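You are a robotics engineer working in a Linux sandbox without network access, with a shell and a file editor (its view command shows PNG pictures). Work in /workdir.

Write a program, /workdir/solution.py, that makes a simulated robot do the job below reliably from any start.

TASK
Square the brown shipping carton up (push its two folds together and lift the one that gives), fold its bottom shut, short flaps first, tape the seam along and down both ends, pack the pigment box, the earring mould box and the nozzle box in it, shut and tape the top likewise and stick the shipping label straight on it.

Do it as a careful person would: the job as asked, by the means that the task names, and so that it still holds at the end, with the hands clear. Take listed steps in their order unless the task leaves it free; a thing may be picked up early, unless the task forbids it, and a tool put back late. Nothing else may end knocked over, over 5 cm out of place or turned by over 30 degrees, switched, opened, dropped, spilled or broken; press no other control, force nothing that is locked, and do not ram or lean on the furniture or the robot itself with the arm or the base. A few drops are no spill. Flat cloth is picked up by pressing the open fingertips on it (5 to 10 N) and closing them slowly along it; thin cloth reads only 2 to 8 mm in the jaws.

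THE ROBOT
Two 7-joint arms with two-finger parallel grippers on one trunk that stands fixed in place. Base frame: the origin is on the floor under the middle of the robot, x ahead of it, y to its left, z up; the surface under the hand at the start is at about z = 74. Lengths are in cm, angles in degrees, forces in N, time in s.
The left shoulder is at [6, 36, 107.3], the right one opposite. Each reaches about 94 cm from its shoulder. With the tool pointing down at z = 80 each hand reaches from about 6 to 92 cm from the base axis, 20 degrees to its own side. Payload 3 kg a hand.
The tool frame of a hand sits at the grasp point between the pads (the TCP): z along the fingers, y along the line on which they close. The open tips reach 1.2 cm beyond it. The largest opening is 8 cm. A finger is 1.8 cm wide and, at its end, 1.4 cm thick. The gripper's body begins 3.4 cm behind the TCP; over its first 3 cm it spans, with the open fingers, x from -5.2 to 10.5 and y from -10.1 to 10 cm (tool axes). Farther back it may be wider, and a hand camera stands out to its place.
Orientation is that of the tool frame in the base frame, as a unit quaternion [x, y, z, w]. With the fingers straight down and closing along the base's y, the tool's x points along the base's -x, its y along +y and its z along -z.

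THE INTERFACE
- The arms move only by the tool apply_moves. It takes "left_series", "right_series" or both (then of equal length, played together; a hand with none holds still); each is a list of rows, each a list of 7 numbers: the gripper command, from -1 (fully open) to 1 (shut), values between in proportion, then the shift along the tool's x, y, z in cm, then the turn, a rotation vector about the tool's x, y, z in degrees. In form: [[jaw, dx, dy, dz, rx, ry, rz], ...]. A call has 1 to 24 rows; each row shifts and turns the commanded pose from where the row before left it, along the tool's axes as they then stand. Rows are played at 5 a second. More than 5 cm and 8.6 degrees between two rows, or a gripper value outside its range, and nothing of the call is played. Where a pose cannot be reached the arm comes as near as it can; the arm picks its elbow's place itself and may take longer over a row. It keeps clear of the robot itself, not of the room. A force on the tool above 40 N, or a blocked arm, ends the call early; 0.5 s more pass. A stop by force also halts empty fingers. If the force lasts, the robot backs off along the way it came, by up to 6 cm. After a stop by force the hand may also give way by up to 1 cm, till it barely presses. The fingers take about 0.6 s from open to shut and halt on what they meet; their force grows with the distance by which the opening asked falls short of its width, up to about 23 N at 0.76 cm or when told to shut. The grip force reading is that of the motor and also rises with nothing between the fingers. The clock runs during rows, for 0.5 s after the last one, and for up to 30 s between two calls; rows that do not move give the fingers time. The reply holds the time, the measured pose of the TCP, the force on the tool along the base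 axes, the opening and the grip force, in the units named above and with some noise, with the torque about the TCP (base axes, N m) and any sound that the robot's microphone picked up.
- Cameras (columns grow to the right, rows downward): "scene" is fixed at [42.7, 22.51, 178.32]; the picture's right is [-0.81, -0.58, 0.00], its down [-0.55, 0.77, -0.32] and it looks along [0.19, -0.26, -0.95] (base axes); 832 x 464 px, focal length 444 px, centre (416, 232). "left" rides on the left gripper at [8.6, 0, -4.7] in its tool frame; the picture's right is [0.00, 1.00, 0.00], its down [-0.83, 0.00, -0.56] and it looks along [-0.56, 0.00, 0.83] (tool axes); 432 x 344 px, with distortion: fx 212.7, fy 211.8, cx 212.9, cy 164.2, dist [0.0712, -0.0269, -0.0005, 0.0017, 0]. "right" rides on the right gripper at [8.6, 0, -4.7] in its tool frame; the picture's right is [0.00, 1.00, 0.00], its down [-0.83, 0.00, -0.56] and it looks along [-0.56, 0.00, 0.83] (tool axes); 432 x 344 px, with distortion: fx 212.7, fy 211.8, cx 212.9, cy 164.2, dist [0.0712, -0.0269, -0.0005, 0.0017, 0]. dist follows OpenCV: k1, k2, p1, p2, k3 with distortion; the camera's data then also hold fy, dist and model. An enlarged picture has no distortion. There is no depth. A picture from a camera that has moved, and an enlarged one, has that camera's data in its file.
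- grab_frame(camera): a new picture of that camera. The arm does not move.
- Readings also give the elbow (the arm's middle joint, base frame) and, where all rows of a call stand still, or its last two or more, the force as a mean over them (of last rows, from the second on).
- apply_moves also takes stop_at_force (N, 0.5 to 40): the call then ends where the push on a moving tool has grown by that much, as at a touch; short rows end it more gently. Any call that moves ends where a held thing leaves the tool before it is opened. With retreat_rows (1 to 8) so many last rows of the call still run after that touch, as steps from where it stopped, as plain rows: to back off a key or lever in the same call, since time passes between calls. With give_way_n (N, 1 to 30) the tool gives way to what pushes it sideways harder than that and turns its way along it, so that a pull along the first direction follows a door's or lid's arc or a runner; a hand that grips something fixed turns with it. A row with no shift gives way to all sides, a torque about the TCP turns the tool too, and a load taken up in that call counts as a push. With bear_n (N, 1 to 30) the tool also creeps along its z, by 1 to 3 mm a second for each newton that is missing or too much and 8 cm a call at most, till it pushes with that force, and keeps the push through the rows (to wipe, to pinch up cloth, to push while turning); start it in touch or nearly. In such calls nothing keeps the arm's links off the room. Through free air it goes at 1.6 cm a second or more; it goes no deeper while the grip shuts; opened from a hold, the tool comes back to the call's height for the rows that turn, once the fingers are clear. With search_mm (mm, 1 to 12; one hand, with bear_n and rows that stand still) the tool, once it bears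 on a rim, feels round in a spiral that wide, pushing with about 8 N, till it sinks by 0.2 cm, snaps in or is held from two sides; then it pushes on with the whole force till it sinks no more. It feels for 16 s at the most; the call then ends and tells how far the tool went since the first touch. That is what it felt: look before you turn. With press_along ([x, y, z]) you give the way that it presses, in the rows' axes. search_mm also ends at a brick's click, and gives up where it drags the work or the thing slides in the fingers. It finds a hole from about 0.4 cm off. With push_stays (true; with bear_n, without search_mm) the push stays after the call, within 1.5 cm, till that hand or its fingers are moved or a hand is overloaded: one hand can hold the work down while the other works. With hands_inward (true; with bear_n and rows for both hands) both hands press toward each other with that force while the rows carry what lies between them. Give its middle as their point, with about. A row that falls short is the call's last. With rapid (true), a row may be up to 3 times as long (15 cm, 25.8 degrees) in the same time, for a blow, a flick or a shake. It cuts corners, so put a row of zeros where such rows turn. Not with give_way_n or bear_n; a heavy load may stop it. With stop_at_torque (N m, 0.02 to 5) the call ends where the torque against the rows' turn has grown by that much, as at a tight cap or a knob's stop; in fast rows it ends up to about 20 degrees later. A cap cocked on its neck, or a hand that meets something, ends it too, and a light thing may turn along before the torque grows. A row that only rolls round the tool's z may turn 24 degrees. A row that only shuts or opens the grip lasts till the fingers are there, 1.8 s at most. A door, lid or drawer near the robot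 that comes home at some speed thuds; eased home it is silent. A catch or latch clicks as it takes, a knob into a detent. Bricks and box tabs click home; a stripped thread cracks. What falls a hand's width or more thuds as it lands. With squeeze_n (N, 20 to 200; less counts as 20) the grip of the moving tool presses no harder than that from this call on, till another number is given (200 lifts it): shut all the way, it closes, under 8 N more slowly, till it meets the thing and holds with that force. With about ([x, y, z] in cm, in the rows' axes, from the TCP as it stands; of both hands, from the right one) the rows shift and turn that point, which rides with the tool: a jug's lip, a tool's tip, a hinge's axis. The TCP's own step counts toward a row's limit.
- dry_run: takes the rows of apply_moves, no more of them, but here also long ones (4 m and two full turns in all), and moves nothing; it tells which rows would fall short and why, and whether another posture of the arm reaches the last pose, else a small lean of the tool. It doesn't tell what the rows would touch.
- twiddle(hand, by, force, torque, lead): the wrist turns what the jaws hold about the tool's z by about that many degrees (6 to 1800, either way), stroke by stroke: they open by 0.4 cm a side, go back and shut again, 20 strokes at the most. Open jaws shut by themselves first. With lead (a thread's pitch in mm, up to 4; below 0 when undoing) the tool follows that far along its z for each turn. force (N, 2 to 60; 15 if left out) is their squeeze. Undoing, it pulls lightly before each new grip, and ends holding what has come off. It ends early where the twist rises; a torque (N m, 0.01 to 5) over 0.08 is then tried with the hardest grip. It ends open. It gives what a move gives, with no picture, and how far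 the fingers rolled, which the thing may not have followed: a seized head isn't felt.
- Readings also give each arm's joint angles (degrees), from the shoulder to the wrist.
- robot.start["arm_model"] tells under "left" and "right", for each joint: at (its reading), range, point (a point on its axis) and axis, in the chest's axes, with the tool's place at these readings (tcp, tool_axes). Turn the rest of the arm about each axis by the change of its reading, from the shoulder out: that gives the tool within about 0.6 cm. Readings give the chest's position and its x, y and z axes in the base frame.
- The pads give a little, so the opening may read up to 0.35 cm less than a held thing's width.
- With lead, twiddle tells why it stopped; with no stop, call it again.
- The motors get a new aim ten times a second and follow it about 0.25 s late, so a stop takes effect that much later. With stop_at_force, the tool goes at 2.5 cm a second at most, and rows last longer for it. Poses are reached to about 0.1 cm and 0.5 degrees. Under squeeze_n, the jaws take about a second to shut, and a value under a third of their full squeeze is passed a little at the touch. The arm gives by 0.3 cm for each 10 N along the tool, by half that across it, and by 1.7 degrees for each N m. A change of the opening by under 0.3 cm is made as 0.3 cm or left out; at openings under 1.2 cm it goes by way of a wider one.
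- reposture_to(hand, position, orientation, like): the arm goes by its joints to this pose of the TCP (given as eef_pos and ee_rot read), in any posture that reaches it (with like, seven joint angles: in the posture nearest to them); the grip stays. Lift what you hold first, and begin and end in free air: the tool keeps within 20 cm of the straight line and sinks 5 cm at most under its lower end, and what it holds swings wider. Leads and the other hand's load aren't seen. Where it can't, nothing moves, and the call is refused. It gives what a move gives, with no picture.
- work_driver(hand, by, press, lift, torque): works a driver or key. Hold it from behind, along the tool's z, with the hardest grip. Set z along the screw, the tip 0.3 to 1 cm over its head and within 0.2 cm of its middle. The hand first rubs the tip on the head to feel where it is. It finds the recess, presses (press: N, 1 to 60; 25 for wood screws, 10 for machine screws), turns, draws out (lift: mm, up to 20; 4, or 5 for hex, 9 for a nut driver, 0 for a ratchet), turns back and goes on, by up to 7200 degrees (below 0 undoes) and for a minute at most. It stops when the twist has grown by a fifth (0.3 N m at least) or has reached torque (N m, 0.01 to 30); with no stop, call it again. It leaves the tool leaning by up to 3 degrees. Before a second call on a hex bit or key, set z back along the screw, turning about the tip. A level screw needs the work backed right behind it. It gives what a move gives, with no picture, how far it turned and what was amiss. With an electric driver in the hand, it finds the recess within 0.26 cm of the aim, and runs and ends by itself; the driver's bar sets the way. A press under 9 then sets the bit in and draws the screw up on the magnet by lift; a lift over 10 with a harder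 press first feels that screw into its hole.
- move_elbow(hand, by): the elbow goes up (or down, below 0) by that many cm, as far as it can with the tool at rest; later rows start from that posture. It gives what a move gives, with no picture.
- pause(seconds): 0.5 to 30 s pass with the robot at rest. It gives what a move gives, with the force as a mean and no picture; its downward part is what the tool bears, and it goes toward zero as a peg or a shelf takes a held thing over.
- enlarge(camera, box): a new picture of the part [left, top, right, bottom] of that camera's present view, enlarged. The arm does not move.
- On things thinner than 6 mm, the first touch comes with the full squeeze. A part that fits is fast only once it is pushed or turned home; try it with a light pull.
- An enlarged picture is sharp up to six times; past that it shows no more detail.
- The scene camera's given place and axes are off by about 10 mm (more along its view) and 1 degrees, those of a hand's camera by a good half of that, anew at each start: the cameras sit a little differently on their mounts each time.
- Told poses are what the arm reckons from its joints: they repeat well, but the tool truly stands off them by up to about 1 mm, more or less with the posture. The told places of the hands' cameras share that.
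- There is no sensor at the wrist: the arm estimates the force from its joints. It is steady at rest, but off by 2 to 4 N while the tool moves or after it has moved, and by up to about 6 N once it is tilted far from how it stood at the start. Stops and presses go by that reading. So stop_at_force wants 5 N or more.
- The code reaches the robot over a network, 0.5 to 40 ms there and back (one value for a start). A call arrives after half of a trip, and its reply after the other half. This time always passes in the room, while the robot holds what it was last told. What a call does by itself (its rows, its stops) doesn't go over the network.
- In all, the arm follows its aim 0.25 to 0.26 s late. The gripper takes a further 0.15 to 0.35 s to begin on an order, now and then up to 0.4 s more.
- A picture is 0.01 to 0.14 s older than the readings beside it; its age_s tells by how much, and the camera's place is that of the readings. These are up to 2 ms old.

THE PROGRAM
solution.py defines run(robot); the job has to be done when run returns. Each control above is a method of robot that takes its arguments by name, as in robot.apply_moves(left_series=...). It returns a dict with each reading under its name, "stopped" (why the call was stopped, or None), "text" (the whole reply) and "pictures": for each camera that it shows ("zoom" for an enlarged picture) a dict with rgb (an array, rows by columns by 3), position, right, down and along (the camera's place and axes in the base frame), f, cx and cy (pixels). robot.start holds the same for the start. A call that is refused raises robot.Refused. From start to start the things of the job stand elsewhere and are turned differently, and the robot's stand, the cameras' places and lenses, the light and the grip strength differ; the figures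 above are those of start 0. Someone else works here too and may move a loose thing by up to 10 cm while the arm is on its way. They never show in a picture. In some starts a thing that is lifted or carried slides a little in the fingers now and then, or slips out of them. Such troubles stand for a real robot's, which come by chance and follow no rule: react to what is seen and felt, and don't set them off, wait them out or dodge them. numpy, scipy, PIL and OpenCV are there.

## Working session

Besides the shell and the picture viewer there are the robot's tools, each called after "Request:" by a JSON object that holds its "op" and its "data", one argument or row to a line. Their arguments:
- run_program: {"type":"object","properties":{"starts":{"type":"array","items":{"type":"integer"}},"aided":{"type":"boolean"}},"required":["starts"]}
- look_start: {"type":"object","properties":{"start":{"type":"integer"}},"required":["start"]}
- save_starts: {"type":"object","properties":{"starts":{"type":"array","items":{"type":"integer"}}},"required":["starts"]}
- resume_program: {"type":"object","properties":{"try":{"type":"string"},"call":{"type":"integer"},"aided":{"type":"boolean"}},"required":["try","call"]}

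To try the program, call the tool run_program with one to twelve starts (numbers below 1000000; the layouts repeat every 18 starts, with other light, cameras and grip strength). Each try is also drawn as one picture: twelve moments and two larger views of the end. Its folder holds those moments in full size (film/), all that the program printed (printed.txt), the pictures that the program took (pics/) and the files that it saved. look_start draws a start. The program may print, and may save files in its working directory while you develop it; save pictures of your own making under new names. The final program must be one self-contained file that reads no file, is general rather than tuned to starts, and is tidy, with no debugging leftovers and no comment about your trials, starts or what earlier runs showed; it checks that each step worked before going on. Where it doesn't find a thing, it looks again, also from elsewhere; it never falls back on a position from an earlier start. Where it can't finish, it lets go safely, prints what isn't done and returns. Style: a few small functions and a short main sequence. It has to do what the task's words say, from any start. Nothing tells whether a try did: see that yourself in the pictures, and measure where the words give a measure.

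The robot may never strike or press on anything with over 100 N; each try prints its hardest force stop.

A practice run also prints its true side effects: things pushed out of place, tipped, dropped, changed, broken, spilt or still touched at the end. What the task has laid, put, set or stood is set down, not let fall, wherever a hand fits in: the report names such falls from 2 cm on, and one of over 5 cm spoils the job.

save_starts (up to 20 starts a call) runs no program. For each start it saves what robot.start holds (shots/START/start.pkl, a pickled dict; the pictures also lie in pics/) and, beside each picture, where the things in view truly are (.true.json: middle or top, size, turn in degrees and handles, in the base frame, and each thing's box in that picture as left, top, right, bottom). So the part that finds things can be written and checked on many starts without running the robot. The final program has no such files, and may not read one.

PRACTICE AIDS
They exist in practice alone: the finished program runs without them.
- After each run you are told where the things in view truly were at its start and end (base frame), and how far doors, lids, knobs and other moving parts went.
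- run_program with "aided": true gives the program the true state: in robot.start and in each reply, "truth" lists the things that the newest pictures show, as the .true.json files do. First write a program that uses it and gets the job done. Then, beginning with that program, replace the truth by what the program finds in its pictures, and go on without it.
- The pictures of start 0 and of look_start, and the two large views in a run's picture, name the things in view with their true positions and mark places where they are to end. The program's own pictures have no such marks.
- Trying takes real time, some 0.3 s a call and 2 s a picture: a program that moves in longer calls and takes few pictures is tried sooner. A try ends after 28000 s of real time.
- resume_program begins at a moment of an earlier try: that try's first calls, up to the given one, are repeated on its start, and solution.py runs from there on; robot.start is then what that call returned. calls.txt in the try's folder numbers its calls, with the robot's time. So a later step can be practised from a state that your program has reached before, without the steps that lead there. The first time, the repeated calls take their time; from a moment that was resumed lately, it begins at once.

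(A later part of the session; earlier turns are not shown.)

View /tmp/a.png

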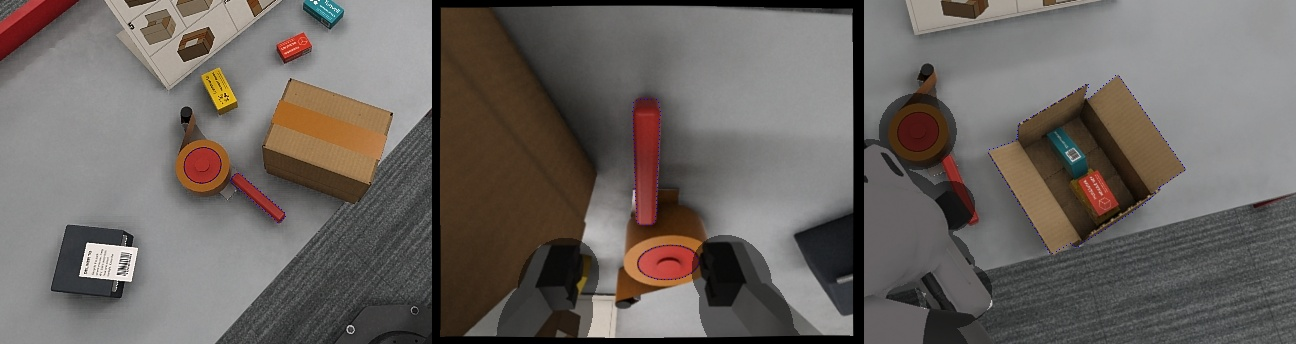

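```bash
cd /workdir && wc -l src/*.py && cat src/10_geometry.py src/20_motion.py
```

```text
  186 src/10_geometry.py
  124 src/20_motion.py
  286 src/30_vision.py
   94 src/40_bench.py
  294 src/50_steps.py
  204 src/60_tape.py
  206 src/70_pack.py
   60 src/90_main.py
 1454 total
"""Squares up, folds, tapes, packs and labels a shipping carton with two arms.

Lengths are in cm and angles in degrees. The scene camera tells roughly where things are; the
hand cameras, calibrated on the flat carton, measure them by fitting models to their outlines.
"""
import contextlib
import itertools
import re
from collections import namedtuple

import cv2
import numpy as np
from scipy.spatial import cKDTree
from scipy.spatial.transform import Rotation

X, Y, Z = np.eye(3)
TABLE = 74.0
HANDS = ('left', 'right')
CAMERAS = (*HANDS, 'scene')
SIDE = {'left': 1, 'right': -1}
SHOULDER = {'left': np.array([6, 36, 107.3]), 'right': np.array([6, -36, 107.3])}
CAMERA = np.array([8.6, 0, -4.7])       # in the tool frame, as are the next two
TIP = np.array([0, 0, 1.2])
TIP_EDGE = np.array([-0.9, 0, 1.2])
REACH = (22.5, 71.2)                    # least and most, from the shoulder to the wrist
SAFE = TABLE + 33                       # hands travel at this height
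TRUNK = 27                              # what is seen nearer than this x belongs to the robot
TRIES = 6

LONG, SHORT, FLAP, CARD = 20.0, 14.0, 7.1, 0.36
HALF_WALL = 5.05                        # of a long wall; the short ones are one card lower at each end
FLAT = 2                                # the skew of the flat carton
FLAPS = {'skew': 3, 'right': 4, 'far': 5, 'left': 6, 'near': 7}     # where these angles stand in the carton's place
UPRIGHT = [0, 0, 0, 130, 0, 50, -45]    # joints, elbow up and tool down
CLAMPING = {'left': [30, 40, 0, 110, 120, 60], 'right': [0, 45, 0, 100, 70, 95]}    # joints, hands facing each other
TAPING = [-50, 45, 65, 90, 0, 75, 65]   # joints, the right elbow out of the left arm's way
TIPPING = (245, 335)                    # the hands' roll before and after they tip the carton up
HANDLE = np.array([-4.2, -1.77, 2.9])   # where the tape gun is gripped, in its own frame
ROLLER = np.array([14.15, -5.05, 2.9])
DEEPEST = 7.0                           # a hand's TCP gets no nearer than this to the table inside the carton
LABEL = (9.5, 6)
BOXES = {'pigment box': ('yellow', (9, 4.5, 3.5)), 'earring mould box': ('teal', (8.5, 4.8, 3)),
         'nozzle box': ('red', (7, 4, 2.8))}

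Pose = namedtuple('Pose', 'at axes gap')


class Trouble(Exception):
    """A step did not go as planned."""


def require(condition, complaint):
    if not condition:
        raise Trouble(complaint)


# ---------------------------------------------------------------------------------- geometry

def sin(angle):
    return np.sin(np.radians(angle))


def cos(angle):
    return np.cos(np.radians(angle))


def unit(vector):
    return vector / max(np.linalg.norm(vector), 1e-9)


def heading(angle):
    return np.array([cos(angle), sin(angle), 0])


def bearing(vector):
    return np.degrees(np.arctan2(vector[1], vector[0]))


def turned(vector):
    """The rotation matrix of a rotation vector."""
    return Rotation.from_rotvec(vector, degrees=True).as_matrix()


def turn_of(matrix):
    return Rotation.from_matrix(matrix).as_rotvec(degrees=True)


def frame(z, x):
    z = unit(z)
    x = unit(x - z * (x @ z))
    return np.column_stack([x, np.cross(z, x), z])


def leaning(side, angle=0):
    """Tool axes pointing down, with the camera on the given side and the wrist leaning that way."""
    return frame(-cos(angle) * Z - sin(angle) * side, side)


def touching(point, axes, gap, tip=TIP):
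    return Pose(point - axes @ tip, axes, gap)


def shifted(pose, by):
    return pose._replace(at=pose.at + by)


def block(low, high, origin=np.zeros(3), axes=np.eye(3)):
    return origin + np.array(list(itertools.product(*zip(low, high)))) @ np.array(axes)


def disc(x, y, radius, low, high):
    return np.array([[x, y, z] + radius * heading(a) for z in (low, high) for a in range(0, 360, 15)])


def wrist_of(pose):
    return pose.at - 20.7 * pose.axes[:, 2]


def arm_spheres(hand, pose):
    """Centres and radii of spheres round the hand and forearm, and the wrist's distance from the shoulder."""
    parts = [(0, side * (pose.gap / 2 + 0.7), z, 1.0) for side in (1, -1) for z in (0.3, -1, -2.3)]
    parts += [(0, y, z, 2.5) for y in (-7.8, -4, 0, 4, 7.8) for z in (-5.8, -8.5)]
    parts += [(9, 0, -6.9, 2.5), (5, 0, -9, 2), (-4, 0, -6.4, 2.2)] + [(0, 0, z, 5.2) for z in (-14, -19, -24)]
    parts = np.array(parts)
    wrist = wrist_of(pose) + 8.8 * frame(pose.axes[:, 2], SHOULDER[hand] - wrist_of(pose))[:, 0]
    stretch = np.linalg.norm(SHOULDER[hand] - wrist)
    up, _, back = frame(SHOULDER[hand] - wrist, Z).T
    bend = np.arccos(min(1, (stretch ** 2 + 39.3 ** 2 - 32.7 ** 2) / (2 * 39.3 * stretch)))
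    forearm = wrist + np.outer([0, 7, 14, 21, 28], np.cos(bend) * back + np.sin(bend) * up)
    bulge = forearm[:2] + 8 * SIDE[hand] * unit(np.cross(back, pose.axes[:, 2]))
    return np.vstack([pose.at + parts[:, :3] @ pose.axes.T, bulge, forearm]), np.r_[parts[:, 3], 5, 4, [6] * 5], stretch


def spare_reach(hand, pose):
    stretch = arm_spheres(hand, pose)[2]
    return min(stretch - REACH[0], REACH[1] - stretch)


def drawn_in(hand, pose):
    """The pose, nearer to the shoulder if the arm would be stretched there."""
    return shifted(pose, unit(SHOULDER[hand] - wrist_of(pose)) * max(0, arm_spheres(hand, pose)[2] + 1.5 - REACH[1]))


def above(hand, pose, up):
    return drawn_in(hand, shifted(pose, up * Z))


def raised(hand, pose):
    return above(hand, pose, max(0, SAFE - pose.at[2]))


def flat(pose):
    return pose.axes[2, 2] > -0.6


def left_bend(pose):
    """By what angle the left tool points to the left of its arm; a flat tool can't lie in line with the arm."""
    return (bearing(pose.axes[:, 2]) - bearing(wrist_of(pose) - SHOULDER['left']) + 180) % 360 - 180


def attitude(hand, pose):
    """The tool's lean (a rotation vector's x and y), its heading, and how far that is from the wrist's dead zone."""
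    lean = unit(np.cross(-Z, pose.axes[:, 2])) * np.degrees(np.arccos(min(1, -pose.axes[2, 2])))
    dead = bearing(wrist_of(pose) - SHOULDER[hand]) - 45 * SIDE[hand]
    twist = (bearing(turned(-lean) @ pose.axes[:, 0]) - dead) % 360
    return lean + Z * (dead + twist), min(twist, 360 - twist)


def point_cloud(solids):
    return cKDTree(np.vstack([np.linspace(a, b, 13) for solid in solids
                              for a, b in itertools.combinations(solid[::max(1, len(solid) // 16)], 2)]))


def margin(cloud, **poses):
    """The least room that these poses (hand=list) leave to the cloud and to the limit of the arm's reach."""
    least = np.inf
    for hand in poses:
        for pose in poses[hand]:
            centres, radii, _ = arm_spheres(hand, pose)
            least = min(least, spare_reach(hand, pose), np.min(cloud.query(centres)[0] - radii))
    return least


def choose(options, room, enough=1.0):
    """The first option that has enough room, or else the roomiest."""
    return max(options, key=lambda option: min(room(option), enough))

# ------------------------------------------------------------------------------------ motion

def blend(hand, first, last):
    """Tool axes on the way between two poses, never twisting through the wrist's dead zone."""
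    turn = turn_of(first.axes.T @ last.axes)
    if flat(first) or flat(last) or np.linalg.norm(turn) < 15:
        return lambda part: first.axes @ turned(part * turn)

    def axes_at(part, start=attitude(hand, first)[0], end=attitude(hand, last)[0]):
        now = start + part * (end - start)
        return turned(now * [1, 1, 0]) @ leaning(heading(now[2]))
    return axes_at


class Arms:
    """Moves the hands through poses in the base frame and keeps the latest readings."""

    def __init__(self, robot):
        self.robot, self.readings, self.sounds = robot, robot.start, []
        self.aim = {hand: self.pose(hand) for hand in HANDS}

    def pose(self, hand):
        axes = Rotation.from_quat(self.readings[hand + '_ee_rot']).as_matrix()
        return Pose(np.array(self.readings[hand + '_eef_pos']), axes, self.readings[hand + '_finger_gap'])

    def contorted(self, hand):
        return flat(self.pose(hand)) or abs(self.readings[hand + '_joint angles'][2]) > 80

    def settle(self, *hands):
        """Take the measured pose as the one from which the next rows count."""
        for hand in hands:
            self.aim[hand] = self.pose(hand)._replace(gap=self.aim[hand].gap)

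    def note(self, reply):
        self.readings = reply
        for line in re.findall('heard: (.*)', reply['text']):
            self.sounds += re.findall(r'\w+', line)

    def wait(self, seconds):
        self.note(self.robot.pause(seconds=seconds))

    def move(self, step=4.0, hold=0, left=None, right=None, **options):
        """Lead the hands in step through their poses, and rest at the end for so many rows."""
        ways = {hand: [self.aim[hand]] + ([way] if isinstance(way, Pose) else list(way))
                for hand, way in zip(HANDS, (left, right)) if way is not None}
        paths = {hand: [] for hand in ways}
        for i in range(1, max(map(len, ways.values()), default=0)):
            legs = {hand: (way[min(i - 1, len(way) - 1)], way[min(i, len(way) - 1)]) for hand, way in ways.items()}
            axes = {hand: blend(hand, a, b) for hand, (a, b) in legs.items()}
            swing = max(np.linalg.norm(turn_of(at(part).T @ at(part + 0.1)))
                        for at in axes.values() for part in (0, 0.45, 0.9)) * 10
            length = max(np.linalg.norm(b.at - a.at) for a, b in legs.values())
            count = max(1, int(np.ceil(max(length / step, swing / 7.5) - 1e-6)))
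            for hand, (a, b) in legs.items():
                paths[hand] += [Pose(a.at + part * (b.at - a.at), axes[hand](part), b.gap)
                                for part in np.arange(1, count + 1) / count]
        paths = {hand: path + path[-1:] * hold for hand, path in paths.items()}
        while any(paths.values()):
            played = self.play({hand: path[:24] for hand, path in paths.items()}, options)
            paths = {hand: path[played:] for hand, path in paths.items()}

    def play(self, paths, options):
        """Send one call; gives the number of rows played, since a row that falls a little short ends it."""
        series = {}
        for hand, path in paths.items():
            series[hand + '_series'] = [
                [float(np.clip(1 - b.gap / 4, -1, 1)), *map(float, a.axes.T @ (b.at - a.at)),
                 *map(float, turn_of(a.axes.T @ b.axes))] for a, b in zip([self.aim[hand]] + path, path)]
        self.note(self.robot.apply_moves(**series, **options))
        stopped = self.readings['stopped']
        short = dict(re.findall(r'(\w+) hand out of reach\D*(\d+)', self.readings['text']))
        played = min(map(int, short.values()), default=24)
        self.aim.update({hand: path[:played][-1] for hand, path in paths.items()})
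        misses = [np.linalg.norm(self.pose(hand).at - self.aim[hand].at) for hand in short]
        self.settle(*(paths if stopped else short))
        require(not stopped, f'a move was stopped: {stopped}')
        require(max(misses, default=0) < 0.95, 'a hand could not get where it had to')
        return played

    def grip(self, hand, gap, **options):
        self.move(**{hand: self.aim[hand]._replace(gap=gap)}, hold=4, **options)
        return self.pose(hand).gap

    def rise(self, *hands):
        self.move(**{hand: raised(hand, self.aim[hand]) for hand in hands if self.aim[hand].at[2] < SAFE - 3})

    def travel(self, **goals):
        """Go up, across and down to these poses."""
        self.rise(*goals)
        self.move(hold=1, **{hand: [raised(hand, pose), pose] for hand, pose in goals.items()})
        self.settle(*goals)

    def reposture(self, hand, pose, like):
        """Go by the joints to a pose in free air, in the posture nearest to these angles."""
        require(self.pose(hand).at[2] > SAFE - 10, f'the {hand} hand does not come free')
        self.note(self.robot.reposture_to(hand=hand, position=pose.at.tolist(), like=like,
                                          orientation=Rotation.from_matrix(pose.axes).as_quat().tolist()))
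        self.settle(hand)

    def retire(self, **goals):
        """Travel to poses in free air and take the usual posture there, with the elbow up."""
        if_possible = contextlib.suppress(Trouble, self.robot.Refused)
        for _ in range(8):
            with if_possible:
                self.rise(*goals)
        with if_possible:
            for hand in filter(self.contorted, goals):
                self.reposture(hand, goals[hand], UPRIGHT)
        with if_possible:
            self.travel(**goals)
        for hand, pose in goals.items():
            self.reposture(hand, pose, UPRIGHT)


def both(pairs):
    """A list of (left, right) poses as the arguments of Arms.move."""
    return dict(zip(HANDS, map(list, zip(*pairs))))


def viewpoint(target, side, distance, slope):
    """The pose from which a hand's camera looks down at the target from that side."""
    return touching(target + distance * (cos(slope) * side + sin(slope) * Z), leaning(side, 56 - slope), 8, CAMERA)
```

```bash
cd /workdir && cat src/30_vision.py
```

```text
# ------------------------------------------------------------------------------------ vision

HUES = {'card': (32, 11, 0.24), 'yellow': (48, 11, 0.4), 'teal': (185, 28, 0.3),   # hue, its range, least saturation
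        'red': (4, 14, 0.42), 'red or amber': (17, 27, 0.55)}


def grey_of(pixels, guess):
    """The colour of the lighter grey things, such as the table; without a guess, most pixels must be grey."""
    guess = np.median(pixels, 0) if guess is None else guess
    for _ in range(2):
        grey = pixels[(pixels / guess).min(1) > 0.85 * (pixels / guess).max(1)]
        guess = np.percentile(grey, 75, axis=0) if len(grey) > 500 else guess
    return guess


class View:
    """A picture without distortion or colour cast, its camera, and the part that the robot hides."""

    def __init__(self, picture, error, white, spheres):
        self.raw = np.array(picture['position']), np.column_stack([picture[key] for key in ('right', 'down', 'along')])
        self.focal = np.array([picture['f'], picture.get('fy', picture['f'])])
        self.middle = np.array([picture['cx'], picture['cy']])
        self.error, self.tints = error, {}
        lens = np.array([[self.focal[0], 0, self.middle[0]], [0, self.focal[1], self.middle[1]], [0, 0, 1]])
        image = np.dstack([picture['rgb'] / 255, np.ones(picture['rgb'].shape[:2])]).astype(np.float32)
        image = cv2.undistort(image, lens, np.array(picture.get('dist', np.zeros(5)), float))
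        rgb, self.known = image[..., :3], image[..., 3] > 0.99
        rows, columns = np.indices(self.known.shape)
        rays = np.dstack([(columns - self.middle[0]) / self.focal[0], (rows - self.middle[1]) / self.focal[1], rows * 0 + 1])
        rays /= np.linalg.norm(rays, axis=2, keepdims=True)
        for centre, radius in zip(self.local(spheres[0]), spheres[1] + 0.4):
            if np.linalg.norm(centre) > radius + 3:
                self.known &= rays @ centre < np.sqrt(centre @ centre - radius ** 2)
        self.white = grey_of(rgb[self.known & (rgb.min(2) > 0.25) & (rgb.max(2) < 0.98)], white)
        self.rgb = (rgb / self.white).astype(np.float32)

    def eye(self, error=None):
        """The camera's place and axes, given the error of its mount (a shift and a turn)."""
        error = self.error if error is None else error
        return self.raw[0] + self.raw[1] @ error[:3], self.raw[1] @ turned(error[3:])

    def local(self, points, error=None):
        place, axes = self.eye(error)
        return (points - place) @ axes

    def project(self, points, error=None):
        local = self.local(points, error)
        return local[..., :2] / np.maximum(local[..., 2:], 1) * self.focal + self.middle

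    def hide(self, solids, above):
        """Leave out what the parts of these solids over that height cover."""
        covered = np.zeros(self.known.shape, np.uint8)
        for solid in solids:
            if solid[:, 2].max() > above:
                cv2.fillConvexPoly(covered, cv2.convexHull(np.int32(self.project(np.maximum(solid, [-np.inf, -np.inf, above])))), 1)
        self.known &= cv2.dilate(covered, np.ones((5, 5))) == 0

    def sample(self, colour, pixels):
        """How far each of these pixels has the colour (0 to 1), or NaN where that can't be seen."""
        if colour not in self.tints:
            hue, saturation, value = np.moveaxis(cv2.cvtColor(self.rgb, cv2.COLOR_RGB2HSV), 2, 0)
            if colour in HUES:
                middle, span, least = HUES[colour]
                tint = np.clip((saturation * value / (value + 0.05) - least) / 0.16 + 0.5, 0, 1)
                tint *= np.clip((span - abs((hue - middle + 180) % 360 - 180)) / 5, 0, 1)
            elif colour == 'white':
                tint = 3 * cv2.morphologyEx(value * np.clip(3 - saturation / 0.12, 0, 1), cv2.MORPH_CLOSE, np.ones((9, 9)))
            else:
                tint = -1.3 * np.log(np.clip(value, 0.22, 1))
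            self.tints[colour] = np.where(self.known, tint, np.nan).astype(np.float32)
        return cv2.remap(self.tints[colour], pixels.astype(np.float32), None, cv2.INTER_LINEAR,
                         borderMode=cv2.BORDER_CONSTANT, borderValue=np.nan)

    def shows(self, colour, points):
        return self.sample(colour, self.project(points.reshape(1, -1, 3)))


class Thing:
    """A model made of convex parts. Its place is x, y and yaw, followed by the angles of its joints.

    The other ways in which it may come to lie are given as a colour and a model each.
    """

    def __init__(self, name, colour, parts, place=(58, 0, 0), other_ways=()):
        self.name, self.colour, self.parts, self.place = name, colour, parts, np.array(place, float)
        self.ways = [(colour, parts), *other_ways] if other_ways else []

    @property
    def at(self):
        return np.array([*self.place[:2], TABLE])

    @property
    def axes(self):
        return turned(self.place[2] * Z).T

    def solids(self, place=None):
        x, y, yaw, *joints = self.place if place is None else place
        axes = turned(yaw * Z).T
        return [part @ axes + [x, y, TABLE] for part in self.parts(*joints)]


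def outline(shapes):
    """Points on the outline of a union of convex shapes, as weights of their corners, and the normals there."""
    corners, hulls, weights, normals, first = np.vstack(shapes), [], [], [], 0
    for shape in shapes:
        hull = first + cv2.convexHull(shape.astype(np.float32), returnPoints=False)[:, 0]
        first += len(shape)
        sides = corners[np.roll(hull, -1)] - corners[hull]
        outward = np.array([unit(side[::-1] * [1, -1]) for side in sides])
        hulls.append((outward, np.sum(outward * corners[hull], 1)))
        for a, b, side, normal in zip(hull, np.roll(hull, -1), sides, outward):
            count = min(int(np.linalg.norm(side) / 4 + 0.5), 60)
            parts = np.zeros((count, len(corners)))
            parts[:, b] = (np.arange(count) + 0.5) / max(count, 1)
            parts[:, a] = 1 - parts[:, b]
            weights.append(parts)
            normals.append(np.tile(normal, (count, 1)))
    weights, normals = np.vstack(weights), np.vstack(normals)
    beyond = [weights @ corners + away * normals for away in (0.5, 3)]
    free = np.all([np.max(points @ outward.T - limits, 1) > 0 for outward, limits in hulls for points in beyond], 0)
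    return weights[free], normals[free]


def edge_offsets(view, colour, points, normals, reach):
    """How far along each normal the colour ends (NaN where it doesn't), and which points can be seen at all."""
    steps = np.arange(-reach - 2, reach + 3)
    profile = view.sample(colour, points[:, None] + steps[:, None] * normals[:, None])
    drop = np.nan_to_num(profile[:, :-4] + profile[:, 1:-3] - profile[:, 3:-1] - profile[:, 4:]) / 2
    best = np.argmax(np.where(drop > 0.5, drop - 0.4 * abs(steps[2:-2]) / reach, -1), 1)
    around = np.take_along_axis(profile, best[:, None] + np.arange(5), 1)
    level = (around - around[:, 4:]) / np.maximum(around[:, :1] - around[:, 4:], 0.3)
    offsets = steps[best] + np.clip(level, 0, 1).sum(1) - 0.5
    found = np.take_along_axis(drop, best[:, None], 1)[:, 0] > 0.5
    return np.where(found, offsets, np.nan), np.isfinite(profile[:, reach:reach + 5]).all(1)


def fit(views, colour, shapes, start, spread):
    """Adjust parameters until shapes(parameters, view) has the outline seen; gives them and the part that fits."""
    values, spread = np.array(start, float), np.array(spread, float)
    for reach in (18, 14, 10, 7, 4, 3, 3):
        slopes, misses = [np.zeros((0, len(values)))], [np.zeros(0)]
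        for view in views:
            drawn = shapes(values, view)
            corners, (weights, normals) = np.vstack(drawn), outline(drawn)
            if len(weights):
                offsets, visible = edge_offsets(view, colour, weights @ corners, normals, reach)
                moves = [np.vstack(shapes(values + nudge, view)) - corners for nudge in np.diag(spread / 100)]
                slopes.append(100 * np.transpose([np.sum(weights @ move * normals, 1) for move in moves])[visible])
                misses.append(offsets[visible])
        slopes, misses = np.vstack(slopes), np.concatenate(misses)
        quality = np.sum(abs(misses) < 1.5) / max(len(misses), 25)
        slopes, misses = slopes[np.isfinite(misses)], misses[np.isfinite(misses)]
        change = np.zeros(len(values))
        for scale in np.geomspace(reach, max(0.8, reach / 5), 6):
            weighted = slopes.T / (1 + ((misses - slopes @ change) / scale) ** 2) ** 2
            change = np.linalg.solve(weighted @ slopes + 4 * np.eye(len(values)),
                                     weighted @ misses - 4 * (values - start) / spread)
        values = values + change * spread
    return values, quality


def search(thing, views, guess, within, turns):
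    """The place near the guess where the thing's outline best frames its colour."""
    cell, level = 0.5, np.mean(np.vstack(thing.solids())[:, 2])
    half = int((within + 30) / cell)
    steps = cell * np.stack(np.meshgrid(*[np.arange(-half, half + 1)] * 2), -1)
    plane = np.dstack([steps + guess[:2], np.full(steps.shape[:2], level)])
    seen = [np.nan_to_num(view.sample(thing.colour, view.project(plane)), nan=0.2) for view in views]
    pictured = np.any([np.all(abs(view.project(plane) - view.middle) < view.middle - 20, 2) for view in views], 0)
    allowed = pictured & (np.linalg.norm(steps, axis=2) <= within) & (plane[..., 0] > TRUNK)
    best, best_score = guess, 0
    for turn in turns:
        place, scores = guess + turn * np.eye(len(guess))[2], 0
        for view, image in zip(views, seen):
            eye, inside = view.eye()[0], np.zeros((141, 141), np.uint8)
            for solid in thing.solids(place):
                shadow = eye + (solid - eye) * (eye[2] - level) / np.maximum(eye[2] - solid[:, 2:], 1)
                cv2.fillConvexPoly(inside, cv2.convexHull(np.int32((shadow[:, :2] - guess[:2]) / cell + 70.5)), 1)
            ring = cv2.dilate(inside, np.ones((9, 9))) - inside
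            scores += cv2.filter2D(image, -1, inside / inside.sum() - ring / max(ring.sum(), 1)) / len(views)
        scores *= allowed
        if scores.max() > best_score:
            best, best_score = place, scores.max()
            best[:2] += steps[np.unravel_index(scores.argmax(), scores.shape)]
    return best


def best_fit(thing, views, expected=None, within=13, turns=range(-42, 43, 7)):
    """The thing's place, near where it was or is expected, and the part of its outline that fits there."""
    def shapes(place, view):
        return [view.project(solid) for solid in thing.solids(place)]
    starts = [thing.place] if expected is None else [expected, thing.place]
    starts += [search(thing, views, search(thing, views, start, within, turns), 4, (-4, 0, 4)) for start in starts]
    spread = [3, 3, 10] + [15] * (len(thing.place) - 3)
    place, quality = max((fit(views, thing.colour, shapes, start, spread) for start in starts), key=lambda pair: pair[1])
    for flap, angle in itertools.product(np.arange(4, len(place)), (-55, 0, 55)):
        if quality < 0.75:
            other = fit(views, thing.colour, shapes, np.where(np.arange(len(place)) == flap, angle, place), spread)
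            place, quality = other if other[1] > quality + 0.03 else (place, quality)
    return place, quality


def locate(thing, views, **limits):
    """Measure the thing anew, which may have come to lie another way; tells whether it was found."""
    before = thing.colour, thing.parts
    fits = {before: best_fit(thing, views, **limits)}
    if fits[before][1] < 0.7:
        fits.update({way: best_fit(Thing('', *way, thing.place), views, **limits) for way in thing.ways})
    best = max(fits, key=lambda way: fits[way][1] + 0.1 * (way == before))
    if fits[best][1] > 0.5:
        (thing.colour, thing.parts), thing.place = best, fits[best][0]
    return fits[best][1] > 0.5


def mount_errors(carton, views):
    """The error of each camera's mount, from views (camera: list) of the flat carton."""
    first = {view: 3 + 6 * number for number, camera in enumerate(views) for view in views[camera]}

    def shapes(values, view):
        return [view.project(solid, values[first[view]:][:6]) for solid in carton.solids([*values[:3], *carton.place[3:]])]
    values, quality = fit(first, 'card', shapes, np.r_[carton.place[:3], np.zeros(18)], [3, 3, 5] + [1] * 12 + [2] * 6)
    require(quality > 0.85, 'the views of the flat carton disagree')
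    carton.place[:3] = values[:3]
    return dict(zip(views, values[3:].reshape(3, 6)))


# -------------------------------------------------------------------------------- the things

def tube(skew, flaps, other_end):
    """The carton's panels about its middle. Flaps (right, far, left, near) stand at 0 and are shut at 90."""
    ends = np.array([[-1, -1], [1, -1], [1, 1], [-1, 1]]) @ np.array([LONG / 2 * X, SHORT / 2 * heading(skew)])
    panels = []
    for start, end, flap, half in zip(ends, np.roll(ends, -1, 0), flaps, [HALF_WALL, HALF_WALL - CARD] * 2):
        width, along = np.linalg.norm(end - start), unit(end - start)
        out = np.cross(along, Z)
        panels.append(block((0, 0, -half), (width, CARD, half), start, (along, out, Z)))
        for up, angle in ((Z, flap), (-Z, other_end)):
            axes = along, cos(angle) * up - sin(angle) * out, sin(angle) * up + cos(angle) * out
            panels.append(block((0.3, 0, -CARD / 2), (width - 0.3, FLAP, CARD / 2), start + CARD / 2 * out + half * up, axes))
    return panels


def lying_carton(skew):
    """About the middle of the wall that it lies on, with x toward the fold that lifts."""
    middle = [SHORT / 2 * cos(skew), 0, CARD + SHORT / 2 * sin(skew)]
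    return [panel @ np.array([X, Z, -Y]) + middle for panel in tube(skew, [0] * 4, 0)]


def carton_on_flaps(skew, *flaps):
    return [panel + (HALF_WALL + 7.05) * Z for panel in tube(skew, flaps, 0)]


def carton_on_bottom(skew, *flaps):
    return [panel + (HALF_WALL + CARD / 2) * Z for panel in tube(skew, flaps, 90)]


def gun_handle(front):
    section = [(y * wide, z * high) for wide, high in ((1.05, 1.05), (0.65, 1.45)) for y in (1, -1) for z in (1, -1)]
    return np.array([[x, HANDLE[1] + y, HANDLE[2] + z] for x in (-15.15, front) for y, z in section])


def tape_gun():
    """The red handle and hub of the gun, lying on its side with its nose along x."""
    return [gun_handle(-2.2), disc(3.7, 0.88, 3.65, 5.3, 5.5)]


def fallen_gun(roll, pitch, height):
    """The colour and model of the handle and the tape roll of a gun that has fallen over, about the handle's line."""
    reel, axes = disc(3.7, 0.88, 5.4, 0.5, 5.3), turned(pitch * Y) @ turned(roll * X)
    parts = [gun_handle(-4.3), reel[reel[:, 1] > 1.5]] if roll > 90 else [gun_handle(-2.2), reel]
    return 'red or amber', lambda: [(part - HANDLE * (Y + Z)) @ axes.T + height * Z for part in parts]


UPSIDE_DOWN = fallen_gun(183, -4.5, 2.6)
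ON_EDGE = [fallen_gun(90, -7, 2.85), fallen_gun(-90, -21, 6.5), fallen_gun(-90, 50, 10)]


def feeder_top():
    """What shows of the feeder's dark top round the label, which overhangs it toward -x."""
    return [block((x, left, 7.3), (5.25, right, 7.5)) for x, left, right in ((-4.8, 5.9, 3), (-4.8, -3, -5.9), (0.7, 5.9, -5.9))]


def cuboid(length, width, top, bottom=0):
    return lambda: [block((-length / 2, -width / 2, bottom), (length / 2, width / 2, top))]
```

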